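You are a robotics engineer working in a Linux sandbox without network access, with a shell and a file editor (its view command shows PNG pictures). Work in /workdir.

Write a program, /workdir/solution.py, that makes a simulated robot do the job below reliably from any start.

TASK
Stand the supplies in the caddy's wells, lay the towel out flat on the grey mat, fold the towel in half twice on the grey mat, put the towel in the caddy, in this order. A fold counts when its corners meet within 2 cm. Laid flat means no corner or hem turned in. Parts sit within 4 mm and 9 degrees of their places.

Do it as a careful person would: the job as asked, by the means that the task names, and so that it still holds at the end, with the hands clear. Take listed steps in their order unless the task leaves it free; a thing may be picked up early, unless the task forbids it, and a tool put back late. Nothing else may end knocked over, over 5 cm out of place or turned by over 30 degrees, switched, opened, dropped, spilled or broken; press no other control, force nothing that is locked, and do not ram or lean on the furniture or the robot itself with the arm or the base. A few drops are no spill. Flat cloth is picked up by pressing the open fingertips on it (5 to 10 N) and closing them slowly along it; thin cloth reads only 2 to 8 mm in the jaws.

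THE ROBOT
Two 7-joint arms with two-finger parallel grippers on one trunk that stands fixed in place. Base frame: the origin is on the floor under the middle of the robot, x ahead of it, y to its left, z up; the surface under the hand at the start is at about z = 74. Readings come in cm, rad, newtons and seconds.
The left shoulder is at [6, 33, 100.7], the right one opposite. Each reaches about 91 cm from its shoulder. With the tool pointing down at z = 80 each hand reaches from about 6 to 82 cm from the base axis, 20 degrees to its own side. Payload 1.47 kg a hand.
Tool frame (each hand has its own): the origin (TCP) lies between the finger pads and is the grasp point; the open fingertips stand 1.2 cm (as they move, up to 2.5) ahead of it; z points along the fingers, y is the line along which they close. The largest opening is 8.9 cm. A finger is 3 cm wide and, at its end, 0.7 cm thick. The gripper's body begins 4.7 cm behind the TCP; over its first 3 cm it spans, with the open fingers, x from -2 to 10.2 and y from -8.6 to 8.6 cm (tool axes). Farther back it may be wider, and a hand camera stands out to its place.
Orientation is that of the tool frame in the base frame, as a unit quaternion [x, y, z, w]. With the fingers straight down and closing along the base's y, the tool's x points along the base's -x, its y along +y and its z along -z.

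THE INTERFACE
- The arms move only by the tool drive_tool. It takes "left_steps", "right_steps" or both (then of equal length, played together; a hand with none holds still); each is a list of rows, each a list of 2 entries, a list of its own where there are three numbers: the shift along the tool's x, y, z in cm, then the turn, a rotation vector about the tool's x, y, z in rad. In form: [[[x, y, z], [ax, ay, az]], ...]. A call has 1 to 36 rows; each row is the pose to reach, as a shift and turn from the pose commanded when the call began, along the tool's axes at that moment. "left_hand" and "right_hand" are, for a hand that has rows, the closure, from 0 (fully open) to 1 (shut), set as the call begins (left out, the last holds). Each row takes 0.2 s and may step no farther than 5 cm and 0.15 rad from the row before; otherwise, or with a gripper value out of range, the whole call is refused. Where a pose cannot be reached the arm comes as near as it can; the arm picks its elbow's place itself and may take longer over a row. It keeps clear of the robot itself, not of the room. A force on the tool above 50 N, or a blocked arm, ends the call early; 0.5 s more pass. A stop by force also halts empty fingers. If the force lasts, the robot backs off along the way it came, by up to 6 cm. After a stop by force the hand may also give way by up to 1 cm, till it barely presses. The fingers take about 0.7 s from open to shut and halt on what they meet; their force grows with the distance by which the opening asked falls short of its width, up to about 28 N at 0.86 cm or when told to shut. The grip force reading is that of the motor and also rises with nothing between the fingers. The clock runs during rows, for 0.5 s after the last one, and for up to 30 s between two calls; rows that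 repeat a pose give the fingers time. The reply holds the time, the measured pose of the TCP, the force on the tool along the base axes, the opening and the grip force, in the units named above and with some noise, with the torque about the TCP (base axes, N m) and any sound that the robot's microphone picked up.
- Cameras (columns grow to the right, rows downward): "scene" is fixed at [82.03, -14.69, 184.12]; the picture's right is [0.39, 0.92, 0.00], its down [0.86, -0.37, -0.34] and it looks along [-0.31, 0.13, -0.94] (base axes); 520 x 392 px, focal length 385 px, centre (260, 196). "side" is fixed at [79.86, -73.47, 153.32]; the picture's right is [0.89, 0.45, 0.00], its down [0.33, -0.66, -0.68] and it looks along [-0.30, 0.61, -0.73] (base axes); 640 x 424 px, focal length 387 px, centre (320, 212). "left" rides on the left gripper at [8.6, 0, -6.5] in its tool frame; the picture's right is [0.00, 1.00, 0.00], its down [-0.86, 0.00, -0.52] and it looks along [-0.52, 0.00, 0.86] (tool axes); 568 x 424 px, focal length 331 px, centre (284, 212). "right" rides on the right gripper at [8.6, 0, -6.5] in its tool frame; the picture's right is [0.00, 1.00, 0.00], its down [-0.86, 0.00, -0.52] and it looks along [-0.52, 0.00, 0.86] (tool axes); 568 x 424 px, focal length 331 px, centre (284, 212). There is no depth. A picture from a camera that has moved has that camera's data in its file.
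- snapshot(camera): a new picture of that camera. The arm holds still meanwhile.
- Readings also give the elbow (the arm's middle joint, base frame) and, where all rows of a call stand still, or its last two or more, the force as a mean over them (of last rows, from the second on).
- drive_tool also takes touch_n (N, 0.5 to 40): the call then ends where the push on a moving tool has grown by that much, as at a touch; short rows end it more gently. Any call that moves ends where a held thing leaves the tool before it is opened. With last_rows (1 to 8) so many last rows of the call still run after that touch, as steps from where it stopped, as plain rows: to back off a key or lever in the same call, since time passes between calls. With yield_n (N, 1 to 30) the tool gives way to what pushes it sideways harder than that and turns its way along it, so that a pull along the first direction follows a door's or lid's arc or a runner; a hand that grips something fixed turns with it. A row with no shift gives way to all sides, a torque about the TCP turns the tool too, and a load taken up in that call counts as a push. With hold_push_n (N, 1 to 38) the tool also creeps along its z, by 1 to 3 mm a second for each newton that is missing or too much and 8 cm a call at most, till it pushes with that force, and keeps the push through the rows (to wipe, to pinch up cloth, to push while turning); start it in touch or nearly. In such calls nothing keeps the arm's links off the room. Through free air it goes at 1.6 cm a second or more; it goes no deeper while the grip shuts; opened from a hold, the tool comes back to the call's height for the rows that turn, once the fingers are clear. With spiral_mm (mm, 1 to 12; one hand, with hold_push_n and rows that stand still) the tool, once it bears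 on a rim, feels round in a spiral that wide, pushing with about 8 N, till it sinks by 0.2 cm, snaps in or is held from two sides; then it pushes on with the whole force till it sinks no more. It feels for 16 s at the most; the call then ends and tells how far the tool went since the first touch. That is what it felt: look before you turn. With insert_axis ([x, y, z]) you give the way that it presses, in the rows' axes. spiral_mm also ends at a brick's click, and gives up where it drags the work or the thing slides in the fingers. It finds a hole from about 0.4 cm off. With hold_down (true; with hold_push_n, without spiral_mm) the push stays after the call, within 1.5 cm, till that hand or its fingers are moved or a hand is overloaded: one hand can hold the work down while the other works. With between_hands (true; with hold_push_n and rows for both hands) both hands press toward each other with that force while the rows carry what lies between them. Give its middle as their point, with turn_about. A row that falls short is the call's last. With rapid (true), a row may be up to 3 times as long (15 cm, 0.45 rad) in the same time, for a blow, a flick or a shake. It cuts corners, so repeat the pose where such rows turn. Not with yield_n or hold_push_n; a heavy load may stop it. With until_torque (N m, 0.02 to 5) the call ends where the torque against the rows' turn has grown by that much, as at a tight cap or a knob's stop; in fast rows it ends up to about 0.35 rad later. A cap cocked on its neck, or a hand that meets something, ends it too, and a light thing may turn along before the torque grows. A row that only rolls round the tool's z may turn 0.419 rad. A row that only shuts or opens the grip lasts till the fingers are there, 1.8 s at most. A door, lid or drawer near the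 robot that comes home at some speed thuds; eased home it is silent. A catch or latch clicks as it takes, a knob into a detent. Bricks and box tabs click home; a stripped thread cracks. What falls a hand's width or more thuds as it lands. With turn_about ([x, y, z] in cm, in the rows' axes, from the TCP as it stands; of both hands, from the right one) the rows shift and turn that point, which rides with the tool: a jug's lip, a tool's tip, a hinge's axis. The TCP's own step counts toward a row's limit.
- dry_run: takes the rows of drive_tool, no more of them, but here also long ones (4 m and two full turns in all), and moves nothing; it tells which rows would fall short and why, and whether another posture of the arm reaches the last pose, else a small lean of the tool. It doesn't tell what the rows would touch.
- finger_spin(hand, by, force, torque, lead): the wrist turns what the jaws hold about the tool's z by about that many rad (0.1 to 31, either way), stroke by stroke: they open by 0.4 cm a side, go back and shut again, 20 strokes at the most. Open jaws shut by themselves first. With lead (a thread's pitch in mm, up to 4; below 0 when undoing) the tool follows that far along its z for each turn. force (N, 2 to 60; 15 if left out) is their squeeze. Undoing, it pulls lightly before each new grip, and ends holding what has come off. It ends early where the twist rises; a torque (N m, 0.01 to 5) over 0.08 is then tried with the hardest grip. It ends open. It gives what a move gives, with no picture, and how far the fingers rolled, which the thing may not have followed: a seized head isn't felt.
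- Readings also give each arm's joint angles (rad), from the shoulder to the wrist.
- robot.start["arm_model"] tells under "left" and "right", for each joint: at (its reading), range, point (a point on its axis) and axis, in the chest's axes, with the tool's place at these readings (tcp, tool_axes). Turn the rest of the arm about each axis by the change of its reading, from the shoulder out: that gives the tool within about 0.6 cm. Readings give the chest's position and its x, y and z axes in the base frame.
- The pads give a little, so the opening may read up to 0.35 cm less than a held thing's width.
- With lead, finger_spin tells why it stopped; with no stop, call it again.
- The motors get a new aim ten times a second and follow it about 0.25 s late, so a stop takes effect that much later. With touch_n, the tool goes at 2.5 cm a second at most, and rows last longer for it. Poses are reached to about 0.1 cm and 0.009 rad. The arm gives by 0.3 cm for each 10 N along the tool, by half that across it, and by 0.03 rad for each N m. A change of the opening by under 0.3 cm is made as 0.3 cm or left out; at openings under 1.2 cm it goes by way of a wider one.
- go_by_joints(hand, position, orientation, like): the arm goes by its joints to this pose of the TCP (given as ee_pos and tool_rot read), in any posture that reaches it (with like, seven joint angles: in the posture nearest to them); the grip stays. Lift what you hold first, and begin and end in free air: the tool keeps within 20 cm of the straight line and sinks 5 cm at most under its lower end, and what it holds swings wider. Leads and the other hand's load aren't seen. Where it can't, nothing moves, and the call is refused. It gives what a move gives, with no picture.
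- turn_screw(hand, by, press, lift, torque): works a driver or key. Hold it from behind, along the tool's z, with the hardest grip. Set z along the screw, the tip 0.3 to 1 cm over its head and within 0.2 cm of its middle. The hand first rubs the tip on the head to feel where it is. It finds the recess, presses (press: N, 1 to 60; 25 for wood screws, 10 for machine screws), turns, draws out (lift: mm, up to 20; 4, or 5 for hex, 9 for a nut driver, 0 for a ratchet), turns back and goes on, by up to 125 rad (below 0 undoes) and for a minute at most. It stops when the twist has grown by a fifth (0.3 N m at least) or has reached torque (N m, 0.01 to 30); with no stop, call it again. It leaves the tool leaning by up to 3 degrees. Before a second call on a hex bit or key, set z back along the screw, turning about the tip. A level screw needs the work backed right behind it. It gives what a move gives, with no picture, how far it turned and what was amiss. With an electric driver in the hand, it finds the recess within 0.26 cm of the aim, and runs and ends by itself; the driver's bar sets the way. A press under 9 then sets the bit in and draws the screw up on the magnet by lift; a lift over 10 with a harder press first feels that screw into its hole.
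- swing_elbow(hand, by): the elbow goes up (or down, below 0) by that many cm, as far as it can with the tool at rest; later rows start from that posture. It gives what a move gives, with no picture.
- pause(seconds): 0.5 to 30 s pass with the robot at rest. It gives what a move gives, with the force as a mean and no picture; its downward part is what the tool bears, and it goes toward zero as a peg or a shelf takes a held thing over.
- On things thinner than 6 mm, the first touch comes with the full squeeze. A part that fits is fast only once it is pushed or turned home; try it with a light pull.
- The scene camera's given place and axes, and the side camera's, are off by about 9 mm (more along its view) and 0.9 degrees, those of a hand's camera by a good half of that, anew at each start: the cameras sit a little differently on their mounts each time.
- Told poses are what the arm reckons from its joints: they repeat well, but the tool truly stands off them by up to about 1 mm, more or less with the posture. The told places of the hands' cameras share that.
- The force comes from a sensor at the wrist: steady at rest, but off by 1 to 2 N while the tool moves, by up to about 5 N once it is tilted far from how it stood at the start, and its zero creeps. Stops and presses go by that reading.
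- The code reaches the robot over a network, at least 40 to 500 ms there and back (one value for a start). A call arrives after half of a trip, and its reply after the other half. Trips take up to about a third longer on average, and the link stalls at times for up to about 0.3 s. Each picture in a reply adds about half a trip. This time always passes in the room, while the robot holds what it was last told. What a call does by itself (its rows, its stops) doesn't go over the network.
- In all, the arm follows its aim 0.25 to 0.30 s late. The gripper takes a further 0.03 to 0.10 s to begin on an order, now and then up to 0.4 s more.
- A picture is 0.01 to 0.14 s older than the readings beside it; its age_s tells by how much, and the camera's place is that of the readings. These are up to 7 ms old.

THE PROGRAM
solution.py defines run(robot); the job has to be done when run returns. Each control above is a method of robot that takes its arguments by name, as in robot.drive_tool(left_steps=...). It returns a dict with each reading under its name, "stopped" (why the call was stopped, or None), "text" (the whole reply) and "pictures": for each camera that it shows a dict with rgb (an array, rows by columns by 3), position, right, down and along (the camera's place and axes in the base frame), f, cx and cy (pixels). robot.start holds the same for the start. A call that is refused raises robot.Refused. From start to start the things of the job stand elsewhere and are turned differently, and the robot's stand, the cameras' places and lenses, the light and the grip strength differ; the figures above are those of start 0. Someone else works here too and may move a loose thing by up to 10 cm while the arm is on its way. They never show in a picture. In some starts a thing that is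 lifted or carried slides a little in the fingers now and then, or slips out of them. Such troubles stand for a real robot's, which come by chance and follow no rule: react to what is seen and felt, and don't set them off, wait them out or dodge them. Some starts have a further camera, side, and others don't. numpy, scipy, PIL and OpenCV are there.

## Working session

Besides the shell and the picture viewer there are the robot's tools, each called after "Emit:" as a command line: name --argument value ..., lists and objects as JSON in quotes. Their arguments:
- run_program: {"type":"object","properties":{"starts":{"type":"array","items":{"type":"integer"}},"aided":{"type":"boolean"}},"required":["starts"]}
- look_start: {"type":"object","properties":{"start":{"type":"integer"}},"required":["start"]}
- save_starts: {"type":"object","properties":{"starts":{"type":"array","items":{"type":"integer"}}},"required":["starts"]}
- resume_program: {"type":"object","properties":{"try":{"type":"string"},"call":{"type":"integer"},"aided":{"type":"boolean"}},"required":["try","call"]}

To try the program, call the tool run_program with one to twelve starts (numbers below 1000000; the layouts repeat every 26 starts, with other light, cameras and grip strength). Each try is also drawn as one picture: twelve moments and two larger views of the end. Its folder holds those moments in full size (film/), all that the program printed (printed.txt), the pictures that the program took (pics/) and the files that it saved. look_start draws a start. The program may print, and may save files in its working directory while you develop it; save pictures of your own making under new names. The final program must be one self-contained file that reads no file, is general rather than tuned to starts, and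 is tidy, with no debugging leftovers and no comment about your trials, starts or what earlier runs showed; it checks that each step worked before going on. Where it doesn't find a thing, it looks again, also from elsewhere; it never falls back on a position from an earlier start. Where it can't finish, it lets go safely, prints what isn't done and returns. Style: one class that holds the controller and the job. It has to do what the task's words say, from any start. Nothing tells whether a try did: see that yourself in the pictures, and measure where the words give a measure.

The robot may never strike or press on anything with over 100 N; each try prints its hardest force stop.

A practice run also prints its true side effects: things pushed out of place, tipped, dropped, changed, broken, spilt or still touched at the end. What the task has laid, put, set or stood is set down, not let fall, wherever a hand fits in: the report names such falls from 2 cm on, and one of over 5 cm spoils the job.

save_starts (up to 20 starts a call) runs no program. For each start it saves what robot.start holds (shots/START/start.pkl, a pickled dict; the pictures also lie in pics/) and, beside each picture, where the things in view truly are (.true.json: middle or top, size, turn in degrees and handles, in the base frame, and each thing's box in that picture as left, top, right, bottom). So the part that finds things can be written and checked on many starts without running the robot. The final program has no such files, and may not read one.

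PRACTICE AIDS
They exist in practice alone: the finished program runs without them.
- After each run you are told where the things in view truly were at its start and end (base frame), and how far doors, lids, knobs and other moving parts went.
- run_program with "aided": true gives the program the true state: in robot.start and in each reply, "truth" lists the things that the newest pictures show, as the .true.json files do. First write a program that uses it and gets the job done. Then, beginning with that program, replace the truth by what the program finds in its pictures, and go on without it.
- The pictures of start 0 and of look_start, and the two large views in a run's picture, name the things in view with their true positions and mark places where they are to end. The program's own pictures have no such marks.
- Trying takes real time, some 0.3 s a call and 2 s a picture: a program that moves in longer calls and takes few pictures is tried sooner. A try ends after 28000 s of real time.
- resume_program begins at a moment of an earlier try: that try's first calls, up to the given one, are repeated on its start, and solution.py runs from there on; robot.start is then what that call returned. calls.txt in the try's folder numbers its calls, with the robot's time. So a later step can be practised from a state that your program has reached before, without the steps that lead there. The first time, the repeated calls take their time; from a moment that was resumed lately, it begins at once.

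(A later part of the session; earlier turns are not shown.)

Emit:
run_program --starts '[1,3,4,6,9,10,12,14,17,20,23,25]' --aided true

```text
start 1: the program ran to its end; ended at 889 s after 408 calls; force stops 0; side effects: none; picture: runs/020_start1/film.png
truly, at the start (base frame, cm): receiver battery middle [60.5, 32.3, 76.8], turned -85.0 degrees; shaft oiler middle [35.2, 39.1, 78.1], turned -74.0 degrees; spares case middle [61.9, 38.7, 76.3], turned -8.0 degrees; grease pot middle [75.1, 31.0, 76.3], turned -99.0 degrees; cell tester middle [70.9, 36.9, 77.2], turned -9.0 degrees; towel middle [72.4, 15.0, 76.4], its own corners [[72.1, 23.0, 74.4], [65.9, 15.5, 74.8], [69.3, 2.2, 74.4], [78.0, 24.0, 76.2]], 22% lying open; grey mat top [54.0, -19.2, 74.0], turned 90.0 degrees; caddy top [44.5, 15.4, 74.4], turned 90.0 degrees; pond caddy middle [44.5, 18.8, 75.5], turned -90.0 degrees; scrap tray middle [55.5, 56.0, 75.5], turned -90.0 degrees; knurled nut middle [38.5, 56.0, 74.9], turned -90.0 degrees; chipped propeller middle [38.5, 63.0, 75.3], turned -90.0 degrees
truly, at the end (base frame, cm): receiver battery middle [34.1, 28.7, 77.2], turned -90.0 degrees; shaft oiler middle [39.1, 28.8, 78.5], turned -74.0 degrees; spares case middle [44.1, 28.9, 76.7], turned -89.0 degrees; grease pot middle [49.1, 28.9, 76.7], turned -98.0 degrees; cell tester middle [54.1, 29.1, 77.6], turned -89.0 degrees; towel middle [45.2, 14.9, 76.5], its own corners [[52.1, 6.5, 74.7], [53.4, 6.9, 74.7], [54.1, 7.1, 74.9], [52.8, 6.7, 76.0]], 22% lying open; grey mat top [54.0, -19.2, 74.0], turned 90.0 degrees; pond caddy middle [44.1, 18.4, 75.5], turned -89.0 degrees
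sup t=526 L L h6 h1 S 91n T 99f t=772 [ 1.1 -0.3] 
 f1 -0.1,0.7 -0.1,1.2 ok | f2 -0.3,0.2 -0.6,0.4 -0.5,-1.3 z2.2 R1.7 ok left0 o1.15 G 
 bin True 1.3,0.4 2.0,0.6 0.7,0.2 z2.0 R2.1 a256 [-8.4 -8.5] [10.6  9.1] t=886
 {}

start 3: the program ran to its end; ended at 1002 s after 444 calls; force stops 0; side effects: none; picture: runs/020_start3/film.png
truly, at the start (base frame, cm): receiver battery middle [68.0, 26.0, 76.8], turned 37.0 degrees; shaft oiler middle [28.8, 32.8, 78.1], turned -5.0 degrees; spares case middle [60.2, 26.7, 76.3], turned 13.0 degrees; grease pot middle [34.9, 33.8, 76.3], turned 33.0 degrees; cell tester middle [55.5, 31.6, 77.2], turned -177.0 degrees; towel middle [73.0, 11.2, 76.3], its own corners [[76.7, 17.7, 74.3], [66.3, 13.9, 74.4], [63.4, 1.2, 74.5], [81.3, 17.3, 76.4]], 23% lying open; grey mat top [49.0, -24.2, 74.0], turned 90.0 degrees; caddy top [39.5, 10.4, 74.4], turned 90.0 degrees; pond caddy middle [39.5, 13.8, 75.5], turned -90.0 degrees; knurled nut middle [33.5, 51.0, 74.9], turned -90.0 degrees; scrap tray middle [50.5, 51.0, 75.5], turned -90.0 degrees
truly, at the end (base frame, cm): receiver battery middle [29.6, 25.2, 77.2], turned -2.0 degrees; shaft oiler middle [34.6, 24.9, 78.5], turned -65.0 degrees; spares case middle [39.6, 24.8, 76.7], turned 88.0 degrees; grease pot middle [44.5, 24.7, 76.7], turned 31.0 degrees; cell tester middle [49.6, 24.5, 77.6], turned 88.0 degrees; towel middle [46.6, -29.2, 74.7], its own corners [[30.7, -11.8, 74.6], [57.9, -13.8, 74.8], [58.6, -52.1, 74.3], [31.0, -38.2, 75.0]], 69% lying open; grey mat top [49.0, -24.2, 74.0], turned 90.0 degrees; caddy top [39.2, 10.9, 74.4], turned 88.0 degrees; teal t-shirt middle [47.6, -58.2, 76.6], its own corners (two of the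 hem, then the upper outer ends) [[42.5, -68.5, 74.2], [40.8, -51.2, 74.7], [46.5, -54.1, 74.1], [47.2, -62.8, 74.1]], the middle of its top edge [49.0, -51.2, 75.1], 22% lying open; chipped propeller middle [33.5, 58.0, 75.3], turned -90.0 degrees; knurled nut middle [33.5, 51.0, 74.9], turned -90.0 degrees; knurled nut middle [33.5, 65.0, 74.9], turned -90.0 degrees; spinner nut middle [33.5, 71.0, 75.2], turned -90.0 degrees
sup t=526 L h1 h1 S 92n DROP674 L h4 h2 S 99f t=792 [0.6 0.6] 
 f1 -0.9,0.7 0.4,1.0 ok | f2 -0.7,-0.2 0.0,1.0 6.8,-17.2 z1.7 R19.4 BAD DROP861 L L h4 h2 S! DROP997 TIME {}

start 4: the program ran to its end; ended at 1003 s after 460 calls; force stops 0; side effects: none; picture: runs/020_start4/film.png
truly, at the start (base frame, cm): receiver battery middle [51.9, 15.3, 76.8], turned 88.0 degrees; shaft oiler middle [34.5, 15.3, 78.1], turned -85.0 degrees; spares case middle [60.3, 6.3, 76.3], turned 66.0 degrees; grease pot middle [45.4, 13.5, 76.3], turned -109.0 degrees; cell tester middle [67.3, 11.6, 77.2], turned -161.0 degrees; towel middle [65.1, -12.9, 76.4], its own corners [[68.7, -5.7, 74.3], [58.6, -10.6, 74.4], [56.5, -23.7, 74.4], [71.7, -6.3, 76.7]], 22% lying open; grey mat top [49.0, -44.2, 74.0], turned 90.0 degrees; caddy top [39.5, -9.6, 74.4], turned 90.0 degrees; propeller nozzle middle [36.5, 64.0, 75.8], turned -90.0 degrees; spinner nut middle [33.5, 51.0, 75.2], turned -90.0 degrees; knurled nut middle [33.5, 45.0, 74.9], turned -90.0 degrees; chipped propeller middle [33.5, 38.0, 75.3], turned -90.0 degrees; pond caddy middle [39.5, -6.2, 75.5], turned -90.0 degrees; knurled nut middle [33.5, 31.0, 74.9], turned -90.0 degrees; scrap tray middle [50.5, 31.0, 75.5], turned -90.0 degrees; leaflet middle [75.4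, 48.0, 87.3], turned -90.0 degrees
truly, at the end (base frame, cm): receiver battery middle [30.1, 4.5, 77.2], turned -2.0 degrees; shaft oiler middle [35.1, 4.4, 78.5], turned -57.0 degrees; spares case middle [40.1, 4.2, 76.7], turned 88.0 degrees; grease pot middle [45.1, 4.0, 76.7], turned -83.0 degrees; cell tester middle [50.1, 3.8, 77.6], turned 88.0 degrees; towel middle [49.0, -47.9, 74.7], its own corners [[52.8, -40.3, 74.3], [30.9, -29.3, 74.7], [37.9, -67.8, 74.3], [68.1, -63.2, 75.7]], 81% lying open; grey mat top [49.0, -44.2, 74.0], turned 90.0 degrees; caddy top [39.6, -9.6, 74.4], turned 88.0 degrees; teal t-shirt middle [47.6, -78.2, 76.6], its own corners (two of the hem, then the upper outer ends) [[42.5, -88.5, 74.2], [40.8, -71.2, 74.7], [46.5, -74.1, 74.1], [47.3, -82.8, 74.1]], the middle of its top edge [48.9, -71.3, 75.0], 22% lying open
sup t=274 L L L h0 h0 DROP463 L c!r DROP515 L c!r DROP554 L c!r DROP592 L c!l DROP649 L h6 h2 S 100f t=779 [ 3.1 -0.9] 
 f1 -1.1,0.9 -0.2,1.3 ok | f2 -1.2,0.5 -0.5,-0.1 1.3,-12.0 z1.8 R12.7 BAD DROP845 L L DROP952 L TIME {'short': 9}

start 6: the program ran to its end; ended at 914 s after 468 calls; force stops 0; side effects: none; picture: runs/020_start6/film.png
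truly, at the start (base frame, cm): receiver battery middle [61.1, 63.7, 76.8], turned 93.0 degrees; shaft oiler middle [29.2, 62.3, 78.1], turned 75.0 degrees; spares case middle [67.1, 55.6, 76.3], turned 89.0 degrees; grease pot middle [47.3, 63.9, 76.3], turned 146.0 degrees; cell tester middle [24.2, 64.7, 77.2], turned 109.0 degrees; towel middle [64.2, 38.4, 76.3], its own corners [[65.7, 46.1, 74.3], [57.0, 38.9, 74.4], [58.0, 26.4, 74.4], [70.5, 46.6, 76.8]], 23% lying open; grey mat top [49.0, 5.8, 74.0], turned 90.0 degrees; caddy top [39.5, 40.4, 74.4], turned 90.0 degrees; teal t-shirt middle [47.6, -28.2, 76.6], its own corners (two of the hem, then the upper outer ends) [[42.5, -38.5, 74.2], [40.8, -21.2, 74.7], [46.5, -24.1, 74.1], [47.2, -32.8, 74.1]], the middle of its top edge [48.9, -21.3, 75.1], 22% lying open; knurled nut middle [33.5, 81.0, 74.9], turned -90.0 degrees; chipped propeller middle [33.5, 88.0, 75.3], turned -90.0 degrees
truly, at the end (base frame, cm): receiver battery middle [29.8, 54.3, 77.2], turned 89.0 degrees; shaft oiler middle [34.8, 54.1, 78.5], turned 11.0 degrees; spares case middle [39.8, 54.1, 76.7], turned 89.0 degrees; grease pot middle [44.8, 54.0, 76.7], turned 116.0 degrees; cell tester middle [49.8, 53.9, 77.6], turned -91.0 degrees; towel middle [39.9, 39.7, 76.4], its own corners [[47.9, 32.5, 76.6], [48.7, 32.5, 75.5], [48.4, 32.2, 75.0], [47.5, 32.1, 74.7]], 22% lying open; grey mat top [49.0, 5.8, 74.0], turned 90.0 degrees; caddy top [39.6, 40.2, 74.4], turned 89.0 degrees; pond caddy middle [39.7, 43.6, 75.5], turned -91.0 degrees; folded teal t-shirt middle [45.0, -54.7, 77.1], turned -89.0 degrees; teal t-shirt middle [47.6, -28.2, 76.6], its own corners (two of the hem, then the upper outer ends) [[42.5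, -38.5, 74.2], [40.8, -21.2, 74.7], [46.5, -24.1, 74.1], [47.2, -32.8, 74.1]], the middle of its top edge [48.9, -21.3, 75.1], 22% lying open
sup t=238 L h2 h2 S! DROP344 L h5 h2 S 100f t=463 [ 2.  -0.7] 
 f1 -0.7,0.5 -0.3,0.7 ok | f2 -0.7,-0.1 -1.3,0.2 4.9,-19.6 z1.7 R20.7 BAD DROP527 L L h1 h3 A 94n T 99n A 100f t=810 [ 2.3 -1.1] 
 f1 -0.9,1.0 -0.5,1.2 ok | f2 -0.9,0.7 -0.8,-0.1 -1.0,-1.5 z2.1 R2.2 ok left0 o0.84 G 
 bin True 0.9,0.1 1.2,0.4 0.4,0.4 z2.6 R1.3 a260 [-9.8 -8.1] [9.8 8.2] t=912
 {}

start 9: the program ran to its end; ended at 997 s after 443 calls; force stops 0; side effects: none; picture: runs/020_start9/film.png
truly, at the start (base frame, cm): receiver battery middle [52.9, 34.2, 76.8], turned 76.0 degrees; shaft oiler middle [32.2, 34.0, 78.1], turned -173.0 degrees; spares case middle [65.9, 34.5, 76.3], turned 146.0 degrees; grease pot middle [43.2, 35.3, 76.3], turned -96.0 degrees; cell tester middle [65.8, 25.4, 77.2], turned -43.0 degrees; towel middle [63.2, 8.2, 76.3], its own corners [[65.1, 15.5, 74.3], [56.0, 9.0, 74.4], [57.0, -4.5, 74.4], [69.4, 16.1, 76.4]], 23% lying open; grey mat top [49.0, -24.2, 74.0], turned 90.0 degrees; caddy top [39.5, 10.4, 74.4], turned 90.0 degrees; pond caddy middle [39.5, 13.8, 75.5], turned -90.0 degrees; knurled nut middle [33.5, 51.0, 74.9], turned -90.0 degrees; scrap tray middle [50.5, 51.0, 75.5], turned -90.0 degrees
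truly, at the end (base frame, cm): receiver battery middle [29.5, 24.4, 77.2], turned 91.0 degrees; shaft oiler middle [34.5, 24.3, 78.5], turned 133.0 degrees; spares case middle [39.6, 24.3, 76.7], turned 90.0 degrees; grease pot middle [44.5, 24.4, 76.7], turned -97.0 degrees; cell tester middle [49.5, 24.4, 77.6], turned -89.0 degrees; towel middle [40.2, 11.1, 76.4], its own corners [[49.1, 4.2, 76.4], [50.1, 4.5, 74.8], [49.3, 4.0, 74.8], [47.8, 3.7, 74.7]], 22% lying open; grey mat top [49.0, -24.2, 74.0], turned 90.0 degrees; caddy top [39.6, 10.5, 74.4], turned 90.0 degrees; pond caddy middle [39.5, 13.9, 75.5], turned -90.0 degrees; teal t-shirt middle [47.6, -58.2, 76.6], its own corners (two of the hem, then the upper outer ends) [[42.5, -68.5, 74.2], [40.8, -51.2, 74.7], [46.5, -54.1, 74.1], [47.2, -62.8, 74.1]], the middle of its top edge [48.9, -51.3, 75.1], 22% lying open
sup t=293 L c!l DROP389 L h3 h1 S 82n T 100f t=577 [ 1.1 -0.6] 
 f1 -0.7,0.8 0.3,1.5 ok | f2 -0.8,0.3 0.2,0.1 0.2,-1.1 z2.0 R1.7 ok left0 o1.36 G 
 bin True -0.7,-0.8 0.6,-1.7 -0.8,-2.1 z1.9 R2.2 a275 [-8.3 -9.1] [11.1  9.8] t=698
 L L h6 h0 S 100f t=871 [1.  2.3] 
 f1 -0.1,0.5 -0.7,1.1 ok | f2 -0.1,0.2 -0.9,1.0 -0.4,-1.0 z2.2 R2.1 ok left0 o0.95 G 
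 bin True 1.5,0.3 2.3,0.8 1.3,0.5 z2.4 R2.4 a254 [-9.8 -7.4] [10.2  8.5] t=996
 {}

start 10: the program ran to its end; ended at 1004 s after 451 calls; force stops 1, the hardest at 50 N; side effects: none; picture: runs/020_start10/film.png
truly, at the start (base frame, cm): receiver battery middle [35.4, 32.8, 76.8], turned -148.0 degrees; shaft oiler middle [25.8, 31.6, 78.1], turned -174.0 degrees; spares case middle [45.1, 36.0, 76.3], turned 6.0 degrees; grease pot middle [74.2, 25.5, 76.3], turned 61.0 degrees; cell tester middle [62.0, 33.9, 77.2], turned 144.0 degrees; towel middle [66.1, 9.0, 76.3], its own corners [[70.4, 15.5, 74.3], [59.7, 12.0, 74.4], [56.1, -0.6, 74.4], [73.6, 14.8, 77.0]], 23% lying open; grey mat top [49.0, -24.2, 74.0], turned 90.0 degrees; caddy top [39.5, 10.4, 74.4], turned 90.0 degrees; pond caddy middle [39.5, 13.8, 75.5], turned -90.0 degrees; knurled nut middle [33.5, 51.0, 74.9], turned -90.0 degrees; scrap tray middle [50.5, 51.0, 75.5], turned -90.0 degrees
truly, at the end (base frame, cm): receiver battery middle [29.6, 24.6, 77.2], turned -91.0 degrees; shaft oiler middle [34.6, 24.5, 78.5], turned 125.0 degrees; spares case middle [39.6, 24.3, 76.7], turned -91.0 degrees; grease pot middle [44.6, 24.3, 76.7], turned 60.0 degrees; cell tester middle [49.6, 24.1, 77.6], turned 89.0 degrees; towel middle [41.6, -27.3, 75.1], its own corners [[57.1, -39.3, 75.0], [55.0, -41.3, 74.4], [42.9, -13.7, 75.0], [44.7, -15.9, 74.3]], 44% lying open; grey mat top [49.0, -24.2, 74.0], turned 90.0 degrees; caddy top [39.2, 10.4, 74.4], turned 89.0 degrees; chipped propeller middle [33.5, 58.0, 75.3], turned -90.0 degrees; knurled nut middle [33.5, 51.0, 74.9], turned -90.0 degrees; knurled nut middle [33.5, 65.0, 74.9], turned -90.0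 degrees; spinner nut middle [33.5, 71.0, 75.2], turned -90.0 degrees
sup t=290 L h7 h1 S 83n DROP440 L h0 h0 DROP527 L h0 h0 DROP618 L h0 h0 DROP709 L h4 h0 S 88n T 99f t=921 [-0.9  0.7] 
 f1 0.5,0.3 1.6,1.5 BAD DROP967 L TIME {'short': 4, 'FORCE': 1}

start 12: the program ran to its end; ended at 839 s after 392 calls; force stops 0; side effects: none; picture: runs/020_start12/film.png
truly, at the start (base frame, cm): receiver battery middle [54.7, 12.4, 76.8], turned -6.0 degrees; shaft oiler middle [36.2, 14.7, 78.1], turned 37.0 degrees; spares case middle [72.3, 15.0, 76.3], turned 146.0 degrees; grease pot middle [63.5, 8.3, 76.3], turned -80.0 degrees; cell tester middle [43.0, 14.6, 77.2], turned 0.0 degrees; towel middle [67.4, -13.1, 76.3], its own corners [[68.9, -5.1, 74.6], [60.6, -12.6, 74.4], [61.5, -25.7, 74.4], [73.1, -4.9, 76.4]], 24% lying open; grey mat top [49.0, -44.2, 74.0], turned 90.0 degrees; caddy top [39.5, -9.6, 74.4], turned 90.0 degrees; scrap tray middle [50.5, 31.0, 75.5], turned -90.0 degrees; knurled nut middle [33.5, 31.0, 74.9], turned -90.0 degrees; chipped propeller middle [33.5, 38.0, 75.3], turned -90.0 degrees; pond caddy middle [39.5, -6.2, 75.5], turned -90.0 degrees; knurled nut middle [33.5, 45.0, 74.9], turned -90.0 degrees; spinner nut middle [33.5, 51.0, 75.2], turned -90.0 degrees
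truly, at the end (base frame, cm): receiver battery middle [29.5, 3.9, 77.2], turned -90.0 degrees; shaft oiler middle [34.6, 4.0, 78.5], turned 68.0 degrees; spares case middle [39.6, 4.0, 76.7], turned 90.0 degrees; grease pot middle [44.6, 3.9, 76.7], turned -49.0 degrees; cell tester middle [49.5, 3.9, 77.6], turned -91.0 degrees; towel middle [40.6, -10.0, 76.0], its own corners [[51.5, -14.8, 75.4], [49.9, -14.8, 74.7], [49.8, -17.0, 76.0], [51.1, -16.7, 75.5]], 25% lying open; grey mat top [49.0, -44.2, 74.0], turned 90.0 degrees; caddy top [39.6, -9.9, 74.4], turned 90.0 degrees; pond caddy middle [39.6, -6.5, 75.5], turned -90.0 degrees; propeller nozzle middle [36.5, 64.0, 75.8], turned -90.0 degrees; spinner nut middle [33.5, 51.0, 75.2], turned -90.0 degrees; knurled nut middle [33.5, 45.0, 74.9], turned -90.0 degrees; chipped propeller middle [33.5, 38.0, 75.3], turned -90.0 degrees
sup t=251 L c!l DROP321 L c!r DROP366 c!r DROP374 L c!r DROP415 L h1 h7 S 88n T! DROP589 L h3 h0 S 100f t=728 [ 2.9 -0.8] 
 f1 0.2,0.3 0.2,1.0 ok | f2 0.2,0.0 0.2,0.9 0.0,-1.0 z2.1 R1.9 ok left0 o0.93 G 
 bin True 1.6,0.0 1.2,-1.9 -0.1,-2.2 z2.0 R2.8 a285 [-9.  -7.4] [11.7  8.1] t=836
 {'short': 1}

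start 14: the program ran to its end; ended at 1002 s after 426 calls; force stops 0; side effects: pc towel is still touched; picture: runs/020_start14/film.png
truly, at the start (base frame, cm): receiver battery middle [39.9, 29.8, 76.8], turned 80.0 degrees; shaft oiler middle [34.3, 27.9, 78.1], turned -37.0 degrees; spares case middle [63.1, 26.0, 76.3], turned 52.0 degrees; grease pot middle [54.1, 27.1, 76.3], turned 168.0 degrees; cell tester middle [73.8, 23.0, 77.2], turned -68.0 degrees; towel middle [66.8, 7.4, 76.4], its own corners [[68.0, 14.7, 74.3], [59.5, 7.6, 74.4], [60.8, -5.1, 74.4], [72.8, 15.9, 76.4]], 23% lying open; grey mat top [54.0, -29.2, 74.0], turned 90.0 degrees; caddy top [44.5, 5.4, 74.4], turned 90.0 degrees; pond caddy middle [44.5, 8.8, 75.5], turned -90.0 degrees; knurled nut middle [38.5, 46.0, 74.9], turned -90.0 degrees; chipped propeller middle [38.5, 53.0, 75.3], turned -90.0 degrees; scrap tray middle [55.5, 46.0, 75.5], turned -90.0 degrees
truly, at the end (base frame, cm): receiver battery middle [37.0, 8.4, 77.2], turned -14.0 degrees; shaft oiler middle [41.8, 7.2, 78.5], turned -133.0 degrees; spares case middle [46.7, 5.9, 76.7], turned -104.0 degrees; grease pot middle [51.5, 4.7, 76.7], turned -174.0 degrees; cell tester middle [56.4, 3.6, 77.6], turned -104.0 degrees; towel middle [49.1, -27.7, 75.0], its own corners [[68.2, -44.4, 74.4], [36.8, -48.7, 74.3], [32.7, -11.1, 76.5], [58.5, -6.3, 76.0]], 91% lying open; grey mat top [54.0, -29.2, 74.0], turned 90.0 degrees; caddy top [43.2, -7.5, 74.4], turned 76.0 degrees; pond caddy middle [44.1, -4.2, 75.5], turned -104.0 degrees; teal t-shirt middle [52.5, -63.2, 76.6], its own corners (two of the hem, then the upper outer ends) [[47.4, -73.5, 74.2], [45.8, -56.2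, 74.7], [51.5, -59.2, 74.1], [52.2, -67.8, 74.1]], the middle of its top edge [53.8, -56.3, 75.0], 22% lying open; folded teal t-shirt middle [51.0, -89.3, 75.0], turned -91.0 degrees; folded teal t-shirt middle [50.0, -89.7, 77.1], turned -89.0 degrees
sup t=460 L w0 DROP609 L L h4 h1 S 96n T 91n A 96n T 94n TIME {}

start 17: the program ran to its end; ended at 934 s after 440 calls; force stops 0; side effects: none; picture: runs/020_start17/film.png
truly, at the start (base frame, cm): receiver battery middle [34.8, 77.3, 76.8], turned -58.0 degrees; shaft oiler middle [25.4, 77.6, 78.1], turned 58.0 degrees; spares case middle [27.4, 84.1, 76.3], turned -122.0 degrees; grease pot middle [44.6, 78.5, 76.3], turned 81.0 degrees; cell tester middle [76.6, 65.1, 77.2], turned -142.0 degrees; towel middle [71.1, 51.2, 76.3], its own corners [[68.9, 59.3, 74.3], [64.1, 48.9, 74.4], [70.7, 37.2, 74.4], [74.1, 61.2, 76.2]], 23% lying open; grey mat top [49.0, 20.8, 74.0], turned 90.0 degrees; caddy top [39.5, 55.4, 74.4], turned 90.0 degrees; teal t-shirt middle [47.6, -13.2, 76.6], its own corners (two of the hem, then the upper outer ends) [[42.5, -23.5, 74.2], [40.8, -6.2, 74.7], [46.5, -9.1, 74.1], [47.2, -17.8, 74.1]], the middle of its top edge [48.9, -6.3, 75.1], 22% lying open
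truly, at the end (base frame, cm): receiver battery middle [29.5, 69.3, 77.2], turned 0.0 degrees; shaft oiler middle [34.5, 69.2, 78.5], turned -2.0 degrees; spares case middle [39.5, 69.2, 76.7], turned -90.0 degrees; grease pot middle [44.6, 69.3, 76.7], turned 48.0 degrees; cell tester middle [49.5, 69.2, 77.6], turned -90.0 degrees; towel middle [40.6, 55.2, 76.3], its own corners [[46.7, 46.6, 75.0], [47.8, 47.6, 74.7], [48.8, 46.6, 74.7], [48.3, 46.7, 76.1]], 22% lying open; grey mat top [49.0, 20.8, 74.0], turned 90.0 degrees; caddy top [39.5, 55.4, 74.4], turned 90.0 degrees; pond caddy middle [39.5, 58.8, 75.5], turned -90.0 degrees; folded teal t-shirt middle [45.0, -39.7, 77.1], turned -89.0 degrees; folded teal t-shirt middle [46.0, -39.3, 75.0], turned -91.0 degrees
sup t=255 L h1 h11 A 100f T 99f t=463 [0.  0.1] 
 f1 -0.3,1.4 1.1,1.5 ok | f2 -0.3,0.6 0.9,0.9 0.0,-0.6 z2.3 R1.7 ok left0 o0.95 G 
 bin True -2.7,-3.5 -1.6,-5.1 -3.0,-4.7 z1.4 R5.6 a277 [-9.1 -8.5] [11.3  7.8] t=574
 L L L DROP699 L h4 h0 S 100f t=822 [1.2 1.8] 
 f1 -0.6,0.4 0.4,1.6 ok | f2 -0.7,0.2 0.4,-0.2 -0.2,-1.2 z2.7 R1.5 ok left0 o0.99 G 
 bin True 1.1,1.0 2.1,0.0 1.6,0.1 z2.1 R2.1 a254 [-8.1 -8.7] [10.2  8.7] t=933
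 {}

start 20: the program ran to its end; ended at 874 s after 411 calls; force stops 0; side effects: none; picture: runs/020_start20/film.png
truly, at the start (base frame, cm): receiver battery middle [62.4, 5.2, 76.8], turned 92.0 degrees; shaft oiler middle [29.1, 2.7, 78.1], turned -62.0 degrees; spares case middle [55.0, 3.0, 76.3], turned -164.0 degrees; grease pot middle [39.8, 5.1, 76.3], turned 91.0 degrees; cell tester middle [46.9, 2.3, 77.2], turned 133.0 degrees; towel middle [68.8, -21.1, 76.4], its own corners [[70.8, -13.6, 74.3], [61.6, -20.3, 74.5], [61.8, -33.4, 74.6], [75.1, -13.4, 76.4]], 22% lying open; grey mat top [49.0, -54.2, 74.0], turned 90.0 degrees; caddy top [39.5, -19.6, 74.4], turned 90.0 degrees; pond caddy middle [39.5, -16.2, 75.5], turned -90.0 degrees; scrap tray middle [50.5, 21.0, 75.5], turned -90.0 degrees; knurled nut middle [33.5, 21.0, 74.9], turned -90.0 degrees; chipped propeller middle [33.5, 28.0, 75.3], turned -90.0 degrees
truly, at the end (base frame, cm): receiver battery middle [29.7, -5.5, 77.2], turned 180.0 degrees; shaft oiler middle [34.7, -5.4, 78.5], turned -1.0 degrees; spares case middle [39.8, -5.5, 76.7], turned -90.0 degrees; grease pot middle [44.7, -5.5, 76.7], turned 124.0 degrees; cell tester middle [49.7, -5.5, 77.6], turned -90.0 degrees; towel middle [49.7, -57.9, 74.7], its own corners [[63.6, -78.4, 75.1], [48.9, -60.4, 74.3], [30.5, -40.1, 75.6], [59.1, -51.4, 76.0]], 53% lying open; grey mat top [49.0, -54.2, 74.0], turned 90.0 degrees; caddy top [39.6, -19.3, 74.4], turned 90.0 degrees; teal t-shirt middle [47.6, -88.2, 76.6], its own corners (two of the hem, then the upper outer ends) [[42.5, -98.5, 74.2], [40.8, -81.2, 74.7], [46.5, -84.1, 74.1], [47.3, -92.8, 74.1]], the middle of its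 top edge [49.0, -81.2, 75.0], 22% lying open; pond caddy middle [39.6, -15.9, 75.5], turned -90.0 degrees; folded teal t-shirt middle [46.0, -114.3, 75.0], turned -91.0 degrees; folded teal t-shirt middle [45.0, -114.7, 77.1], turned -89.0 degrees
sup t=293 L! DROP328 L DROP412 L DROP502 L DROP587 L h0 h1 DROP681 L c!l DROP742 L c!l DROP810 L c!l DROP874 ERR the towel did not come right {'short': 17}

start 23: the program ran to its end; ended at 1005 s after 489 calls; force stops 0; side effects: none; picture: runs/020_start23/film.png
truly, at the start (base frame, cm): receiver battery middle [59.0, 27.3, 76.8], turned 50.0 degrees; shaft oiler middle [32.4, 28.6, 78.1], turned -119.0 degrees; spares case middle [64.8, 36.2, 76.3], turned 104.0 degrees; grease pot middle [71.7, 21.0, 76.3], turned -38.0 degrees; cell tester middle [49.4, 31.0, 77.2], turned 136.0 degrees; towel middle [70.1, 3.5, 76.3], its own corners [[71.5, 11.1, 74.3], [63.5, 4.0, 74.3], [64.6, -9.9, 74.6], [76.4, 11.8, 76.8]], 23% lying open; grey mat top [54.0, -29.2, 74.0], turned 90.0 degrees; caddy top [44.5, 5.4, 74.4], turned 90.0 degrees; pond caddy middle [44.5, 8.8, 75.5], turned -90.0 degrees; spinner nut middle [38.5, 66.0, 75.2], turned -90.0 degrees; knurled nut middle [38.5, 60.0, 74.9], turned -90.0 degrees; chipped propeller middle [38.5, 53.0, 75.3], turned -90.0 degrees; propeller nozzle middle [41.5, 79.0, 75.8], turned -90.0 degrees; knurled nut middle [38.5, 46.0, 74.9], turned -90.0 degrees
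truly, at the end (base frame, cm): receiver battery middle [34.7, 19.3, 77.2], turned 90.0 degrees; shaft oiler middle [39.8, 19.3, 78.5], turned -149.0 degrees; spares case middle [44.7, 19.3, 76.7], turned 90.0 degrees; grease pot middle [49.8, 19.3, 76.7], turned -38.0 degrees; cell tester middle [54.6, 19.2, 77.6], turned 91.0 degrees; towel middle [58.4, -17.3, 75.2], its own corners [[64.9, -8.3, 76.1], [64.6, -6.3, 75.4], [65.0, -7.4, 74.9], [65.0, -7.5, 74.3]], 27% lying open; grey mat top [54.0, -29.2, 74.0], turned 90.0 degrees; caddy top [44.6, 5.4, 74.4], turned 90.0 degrees; pond caddy middle [44.6, 8.8, 75.5], turned -90.0 degrees
sup t=277 L h3 h2 S 98n T 100f t=476 [ 0.5 -0.6] 
 f1 -0.9,1.0 0.6,1.1 ok | f2 -0.8,0.5 -0.2,2.3 -0.7,1.2 z2.0 R2.3 ok left0 o0.73 G 
 bin True 0.1,-0.4 2.2,-1.8 1.4,-1.6 z1.9 R2.8 a259 [-10.9  -8.9] [8.6 8.1] t=596
 L L h3 h0 S 70n DROP760 L h4 h0 S 100f T 99f t=932 [-0.4  1.6] 
 f1 -0.2,0.8 -0.1,1.1 ok | f2 0.0,0.1 -0.4,1.2 -0.1,-0.8 z2.1 R2.0 ok TIME {}

start 25: the program ran to its end; ended at 1003 s after 442 calls; force stops 0; side effects: none; picture: runs/020_start25/film.png
truly, at the start (base frame, cm): receiver battery middle [48.6, 0.6, 76.8], turned 14.0 degrees; shaft oiler middle [37.5, 3.7, 78.1], turned -2.0 degrees; spares case middle [66.7, -1.1, 76.3], turned 2.0 degrees; grease pot middle [79.6, -7.2, 76.3], turned -75.0 degrees; cell tester middle [33.1, -1.5, 77.2], turned -175.0 degrees; towel middle [73.2, -25.7, 76.4], its own corners [[74.4, -18.1, 74.3], [66.1, -25.5, 74.4], [66.8, -38.0, 74.5], [79.1, -17.0, 76.7]], 23% lying open; grey mat top [54.0, -59.2, 74.0], turned 90.0 degrees; caddy top [44.5, -24.6, 74.4], turned 90.0 degrees; propeller nozzle middle [41.5, 49.0, 75.8], turned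 -90.0 degrees; spinner nut middle [38.5, 36.0, 75.2], turned -90.0 degrees; knurled nut middle [38.5, 30.0, 74.9], turned -90.0 degrees; pond caddy middle [44.5, -21.2, 75.5], turned -90.0 degrees; chipped propeller middle [38.5, 23.0, 75.3], turned -90.0 degrees
truly, at the end (base frame, cm): receiver battery middle [35.0, -11.1, 77.2], turned 0.0 degrees; shaft oiler middle [40.0, -11.1, 78.5], turned 48.0 degrees; spares case middle [45.0, -11.2, 76.7], turned 89.0 degrees; grease pot middle [50.0, -11.2, 76.7], turned -135.0 degrees; cell tester middle [55.0, -11.2, 77.6], turned -90.0 degrees; towel middle [51.0, -59.4, 75.2], its own corners [[34.8, -75.9, 74.3], [53.7, -73.3, 78.4], [55.4, -36.1, 75.9], [54.0, -63.1, 74.3]], 42% lying open; grey mat top [54.0, -59.2, 74.0], turned 90.0 degrees; caddy top [44.9, -25.1, 74.4], turned 90.0 degrees; pond caddy middle [44.9, -21.7, 75.5], turned -90.0 degrees; propeller nozzle middle [41.5, 49.0, 75.8], turned -90.0 degrees; spinner nut middle [38.5, 36.0, 75.2], turned -90.0 degrees
sup t=419 L c!l DROP522 L h0 h10 DROP619 c!r DROP632 L DROP716 L L h0 h9 DROP862 L h1 h8 S 42n DROP995 TIME {}
```

```bash
cd /workdir; for s in 1 3 14 25; do echo "== $s"; grep -E "^ ?[<>](stand_supply|hunt|put|pick|looks_seated|examine)|^  [<](hunt|put|pick|looks_seated)" runs/020_start$s/log.txt | grep -v "^ *>" | cut -c1-150 | sed 's/{hand.*cost/{cost/' | head -42; done
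```

```text
== 1
 <pick {hand=left grip=[61.8  38.8   2.2   2.99  0.   -0.  ] width=2.20 xy=None lean=0.00 yaw=7.85 place=[-0.   0.  -0.1] turn=(yaw-0 z[ 0.  0. -1.]) 
 <put False TRUE [40.8, 36.4, 75.1] -38.0 90
 <hunt None TRUE [40.8, 36.4, 75.1] -38.0 90
 <pick {hand=left grip=[40.74 36.4   0.72  2.53  0.   -0.  ] width=5.00 xy=[44.52 15.4   0.  ] lean=-0.15 yaw=4.71 place=[-0.   -0.   -0.59] turn=(yaw
 <put True TRUE [44.6, 15.7, 75.5] 91.0 90
 <hunt None TRUE [44.6, 15.7, 75.5] 91.0 90
 <pick {hand=left grip=[45.3  15.78  2.    3.16  1.05  0.02] width=5.00 xy=[44.51 13.45  0.  ] lean=-0.52 yaw=1.57 place=[-0.61  0.   -0.25] turn=(yaw
 <put False TRUE [46.0, 15.6, 75.5] 76.0 90
 <hunt None TRUE [46.0, 15.6, 75.5] 76.0 90
 <pick {hand=left grip=[46.56 15.52  2.    2.89  1.02 -0.26] width=5.00 xy=[44.51 13.45  0.  ] lean=-0.52 yaw=1.57 place=[-0.69 -0.   -0.2 ] turn=(yaw
 <put True TRUE [44.4, 13.3, 76.7] 0.0 0
 <hunt None TRUE [44.4, 13.3, 76.7] 0.0 0
 <pick {hand=left grip=[44.43 13.16  2.6   3.15  0.    0.  ] width=2.20 xy=None lean=0.00 yaw=7.85 place=[ 0.   -0.   -0.13] turn=(yaw180 z[ 0.  0. -1
 <put True TRUE [44.0, 28.9, 76.7] -89.0 0
 <looks_seated True TRUE [44.0, 28.9, 76.7] -89.0 0
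<stand_supply None TRUE [44.0, 28.9, 76.7] -89.0 0
 <pick {hand=left grip=[70.98 37.04  3.    3.04  0.   -0.  ] width=1.30 xy=None lean=0.00 yaw=1.57 place=[ 0.   -0.   -0.27] turn=(yaw180 z[ 0.  0. -1
 <put True TRUE [54.0, 29.1, 77.6] -89.0 0
 <looks_seated True TRUE [54.0, 29.1, 77.6] -89.0 0
<stand_supply None TRUE [54.0, 29.1, 77.6] -89.0 0
 <pick None TRUE [65.8, 29.3, 76.8] -91.0 0
 <hunt None TRUE [65.8, 29.3, 76.8] -91.0 0
 <pick {hand=left grip=[65.8  29.41  2.7   3.12  0.   -0.  ] width=3.00 xy=None lean=0.00 yaw=9.42 place=[-0.   -0.    0.04] turn=(yaw90 z[ 0.  0. -1.
 <put True TRUE [34.1, 28.7, 77.2] -90.0 0
 <looks_seated True TRUE [34.1, 28.7, 77.2] -90.0 0
<stand_supply None TRUE [34.1, 28.7, 77.2] -90.0 0
 <pick {hand=left grip=[75.11 31.03  2.6   3.14  0.   -0.  ] width=3.90 xy=None lean=0.00 yaw=3.14 place=[ 0.   -0.    0.25] turn=(yaw95 z[ 0.  0. -1.
 <put True TRUE [49.1, 28.9, 76.7] -98.0 0
 <looks_seated True TRUE [49.1, 28.9, 76.7] -98.0 0
<stand_supply None TRUE [49.1, 28.9, 76.7] -98.0 0
 <pick {hand=left grip=[35.16 39.13  2.7   3.14  0.   -0.  ] width=2.60 xy=None lean=0.00 yaw=3.14 place=[-0.   -0.   -0.08] turn=(yaw-14 z[ 0.  0. -1
 <put True TRUE [39.1, 28.8, 78.5] -74.0 0
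 <looks_seated True TRUE [39.1, 28.8, 78.5] -74.0 0
<stand_supply None TRUE [39.1, 28.8, 78.5] -74.0 0
== 3
 <pick {hand=left grip=[60.08 26.76  2.2   3.37  0.    0.  ] width=2.20 xy=None lean=0.00 yaw=7.85 place=[ 0.    0.   -0.08] turn=(yaw-180 z[ 0.  0. -
  <put True TRUE [39.6, 10.1, 76.7] -89.0 0
 <put True TRUE [39.6, 10.1, 76.7] -89.0 0
 <hunt None TRUE [39.6, 10.1, 76.7] -89.0 0
 <pick {hand=left grip=[39.71  9.56  2.52  1.57  0.   -1.05] width=2.20 xy=[39.61  8.91  0.  ] lean=-0.52 yaw=1.57 place=[-0.04 -0.   -0.58] turn=(yaw
 <put True TRUE [39.6, 9.1, 76.9] 92.0 90
 <hunt None TRUE [39.6, 9.1, 76.9] 92.0 90
 <pick {hand=left grip=[39.63  8.62  2.52  1.57 -0.   -1.05] width=2.20 xy=[39.61  8.93  0.  ] lean=-0.52 yaw=1.57 place=[-0.01  0.   -0.59] turn=(yaw
 <put True TRUE [39.7, 8.8, 76.7] 91.0 180
 <hunt None TRUE [39.7, 8.8, 76.7] 91.0 180
 <pick {hand=left grip=[39.64  8.85  2.05  1.58  0.   -0.  ] width=2.20 xy=[39.54 10.92  0.  ] lean=0.00 yaw=1.57 place=[ 0.    0.   -0.55] turn=(yaw-
 <put True TRUE [39.5, 10.9, 76.7] 90.0 180
 <hunt None TRUE [39.5, 10.9, 76.7] 90.0 180
 <pick {hand=left grip=[39.5  10.97  2.6   1.57 -0.   -0.  ] width=2.20 xy=None lean=0.00 yaw=1.57 place=[-0.   -0.   -0.05] turn=(yaw180 z[ 0.  0. -1
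 <put True TRUE [39.5, 24.7, 76.7] 91.0 180
 <looks_seated True TRUE [39.5, 24.7, 76.7] 91.0 180
<stand_supply None TRUE [39.5, 24.7, 76.7] 91.0 180
 <pick {hand=left grip=[55.46 31.71  3.    3.17  0.    0.  ] width=1.30 xy=None lean=0.00 yaw=7.85 place=[-0.    0.   -0.26] turn=(yaw-0 z[ 0.  0. -1.
 <put True TRUE [49.4, 24.9, 77.6] 91.0 0
 <looks_seated True TRUE [49.4, 24.9, 77.6] 91.0 0
<stand_supply None TRUE [49.4, 24.9, 77.6] 91.0 0
 <pick {hand=left grip=[67.86 26.08  2.7   3.81  0.    0.  ] width=3.00 xy=None lean=0.00 yaw=9.42 place=[ 0.   -0.    0.01] turn=(yaw90 z[ 0.  0. -1.
 <put True TRUE [29.6, 24.9, 77.2] 0.0 0
 <looks_seated True TRUE [29.6, 24.9, 77.2] 0.0 0
<stand_supply None TRUE [29.6, 24.9, 77.2] 0.0 0
 <pick {hand=left grip=[34.87 33.63  2.6   3.14  0.   -0.  ] width=3.90 xy=None lean=0.00 yaw=3.14 place=[0.   0.   0.21] turn=(yaw-89 z[ 0.  0. -1.])
 <put True TRUE [44.5, 24.6, 76.7] 32.0 0
 <looks_seated True TRUE [44.5, 24.6, 76.7] 32.0 0
<stand_supply None TRUE [44.5, 24.6, 76.7] 32.0 0
 <pick {hand=right grip=[28.79 32.68  2.7   4.19  0.    0.  ] width=2.60 xy=None lean=0.00 yaw=3.14 place=[ 0.   -0.   -0.11] turn=(yaw-103 z[ 0.  0. 
 <put True TRUE [34.6, 24.9, 78.5] -65.0 0
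 <looks_seated True TRUE [34.6, 24.9, 78.5] -65.0 0
<stand_supply None TRUE [34.6, 24.9, 78.5] -65.0 0
== 14
 <pick {hand=left grip=[62.94 25.98  2.2   4.08  0.    0.  ] width=2.20 xy=None lean=0.00 yaw=7.85 place=[ 0.    0.   -0.07] turn=(yaw180 z[ 0.  0. -1
 <put True TRUE [44.7, 19.3, 76.7] -90.0 0
 <looks_seated True TRUE [44.7, 19.3, 76.7] -90.0 0
<stand_supply None TRUE [44.7, 19.3, 76.7] -90.0 0
 <pick {hand=left grip=[73.71 23.08  3.    1.98  0.   -0.  ] width=1.30 xy=None lean=0.00 yaw=7.85 place=[ 0.    0.   -0.28] turn=(yaw-0 z[ 0.  0. -1.
 <put True TRUE [54.7, 19.2, 77.6] -90.0 0
 <looks_seated True TRUE [54.7, 19.2, 77.6] -90.0 0
<stand_supply None TRUE [54.7, 19.2, 77.6] -90.0 0
 <pick {hand=left grip=[39.6  29.66  2.7   2.96  0.   -0.  ] width=3.00 xy=None lean=0.00 yaw=3.14 place=[ 0.    0.   -0.05] turn=(yaw-180 z[ 0.  0. -
 <put False TRUE [35.8, 21.1, 79.0] 89.0 3
 <hunt None TRUE [36.5, 25.5, 75.5] 175.0 90
 <pick {hand=left grip=[36.66 25.6   1.48  4.67  0.    0.  ] width=3.00 xy=[45.2  5.3  0. ] lean=-0.01 yaw=1.57 place=[ 0.   -0.   -0.55] turn=(yaw-93
 <put True TRUE [45.2, 5.6, 75.9] -128.0 90
 <hunt None TRUE [45.2, 5.6, 75.9] -128.0 90
 <pick {hand=left grip=[45.01  6.1   2.    4.74 -0.03  1.05] width=3.00 xy=[44.85  3.54  0.  ] lean=-0.52 yaw=1.57 place=[-0.41  0.   -0.37] turn=(yaw
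 <put True TRUE [44.9, 3.6, 77.2] 91.0 0
 <hunt None TRUE [44.9, 3.6, 77.2] 91.0 0
 <pick {hand=left grip=[44.79  3.69  3.23  3.16  0.    0.  ] width=3.00 xy=None lean=0.06 yaw=7.85 place=[-0.   -0.   -0.15] turn=(yaw-90 z[ 0.06  0.0
 <put True TRUE [34.8, 19.1, 77.2] 1.0 0
 <looks_seated True TRUE [34.8, 19.1, 77.2] 1.0 0
<stand_supply None TRUE [34.8, 19.1, 77.2] 1.0 0
 <pick {hand=left grip=[53.93 27.11  2.6   2.62  0.   -0.  ] width=3.90 xy=None lean=0.00 yaw=3.14 place=[0.   0.   0.25] turn=(yaw-131 z[ 0.  0. -1.]
 <put True TRUE [49.8, 19.2, 76.7] -160.0 0
 <looks_seated True TRUE [49.8, 19.2, 76.7] -160.0 0
<stand_supply None TRUE [49.8, 19.2, 76.7] -160.0 0
 <pick {hand=right grip=[33.4  29.6   2.7   3.67  0.    0.  ] width=2.60 xy=None lean=0.00 yaw=3.14 place=[ 0.    0.   -0.09] turn=(yaw118 z[ 0.  0. -
 <put True TRUE [39.9, 19.1, 78.5] -120.0 0
 <looks_seated True TRUE [39.9, 19.1, 78.5] -120.0 0
<stand_supply None TRUE [39.9, 19.1, 78.5] -120.0 0
== 25
 <pick {hand=right grip=[66.77 -1.03  2.2   3.18  0.    0.  ] width=2.20 xy=None lean=0.00 yaw=4.71 place=[ 0.   -0.   -0.08] turn=(yaw0 z[ 0.  0. -1.
 <put True TRUE [44.6, -10.9, 76.7] 89.0 0
 <looks_seated True TRUE [44.6, -10.9, 76.7] 89.0 0
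<stand_supply None TRUE [44.6, -10.9, 76.7] 89.0 0
 <pick {hand=right grip=[33.2  -1.44  3.    3.27  0.    0.  ] width=1.30 xy=None lean=0.00 yaw=11.00 place=[-0.   0.  -0.2] turn=(yaw180 z[ 0.  0. -1.
 <put True TRUE [54.6, -10.8, 77.6] -90.0 0
 <looks_seated True TRUE [54.6, -10.8, 77.6] -90.0 0
<stand_supply None TRUE [54.6, -10.8, 77.6] -90.0 0
 <pick {hand=right grip=[48.54  0.62  2.7   3.39  0.    0.  ] width=3.00 xy=None lean=0.00 yaw=9.42 place=[ 0.    0.   -0.05] turn=(yaw180 z[ 0.  0. -
 <put True TRUE [34.6, -10.8, 77.2] 0.0 0
 <looks_seated True TRUE [34.6, -10.8, 77.2] 0.0 0
<stand_supply None TRUE [34.6, -10.8, 77.2] 0.0 0
 <pick {hand=right grip=[79.85 -7.11  3.09  3.67  0.29  0.16] width=3.90 xy=None lean=0.33 yaw=2.62 place=[-0.44 -0.    0.67] turn=(yaw112 z[ 0.32  0.
 <put True TRUE [49.6, -10.8, 76.7] -134.0 0
 <looks_seated True TRUE [49.6, -10.8, 76.7] -134.0 0
<stand_supply None TRUE [49.6, -10.8, 76.7] -134.0 0
 <pick {hand=right grip=[37.58  3.71  2.7   3.14  0.   -0.  ] width=2.60 xy=None lean=0.00 yaw=3.14 place=[-0.   -0.   -0.07] turn=(yaw85 z[ 0.  0. -1
 <put False TRUE [39.2, -2.2, 75.3] -1.0 90
 <hunt None TRUE [39.2, -2.3, 75.3] -1.0 90
 <pick {hand=right grip=[39.19 -3.55  0.69  4.7   0.    0.  ] width=2.60 xy=[ 44.71 -24.86   0.  ] lean=-0.00 yaw=1.57 place=[-0.    0.   -0.57] turn=
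 <put True TRUE [45.2, -25.8, 75.7] -179.0 90
 <hunt None TRUE [45.2, -25.8, 75.7] -179.0 90
 <pick {hand=right grip=[ 45.14 -23.95   2.     4.74  -0.03   1.05] width=2.60 xy=[ 44.47 -26.63   0.  ] lean=-0.52 yaw=3.14 place=[-0.53 -0.   -0.3 ]
 <put True TRUE [44.2, -26.6, 78.5] 47.0 0
 <hunt None TRUE [44.2, -26.6, 78.5] 47.0 0
 <pick {hand=right grip=[ 44.24 -26.59   3.1    3.14   0.    -0.  ] width=2.60 xy=None lean=0.00 yaw=3.14 place=[-0.   -0.   -0.15] turn=(yaw148 z[ 0.
 <put True TRUE [39.8, -10.8, 78.5] 48.0 0
 <looks_seated True TRUE [39.8, -10.8, 78.5] 48.0 0
<stand_supply None TRUE [39.8, -10.8, 78.5] 48.0 0
```

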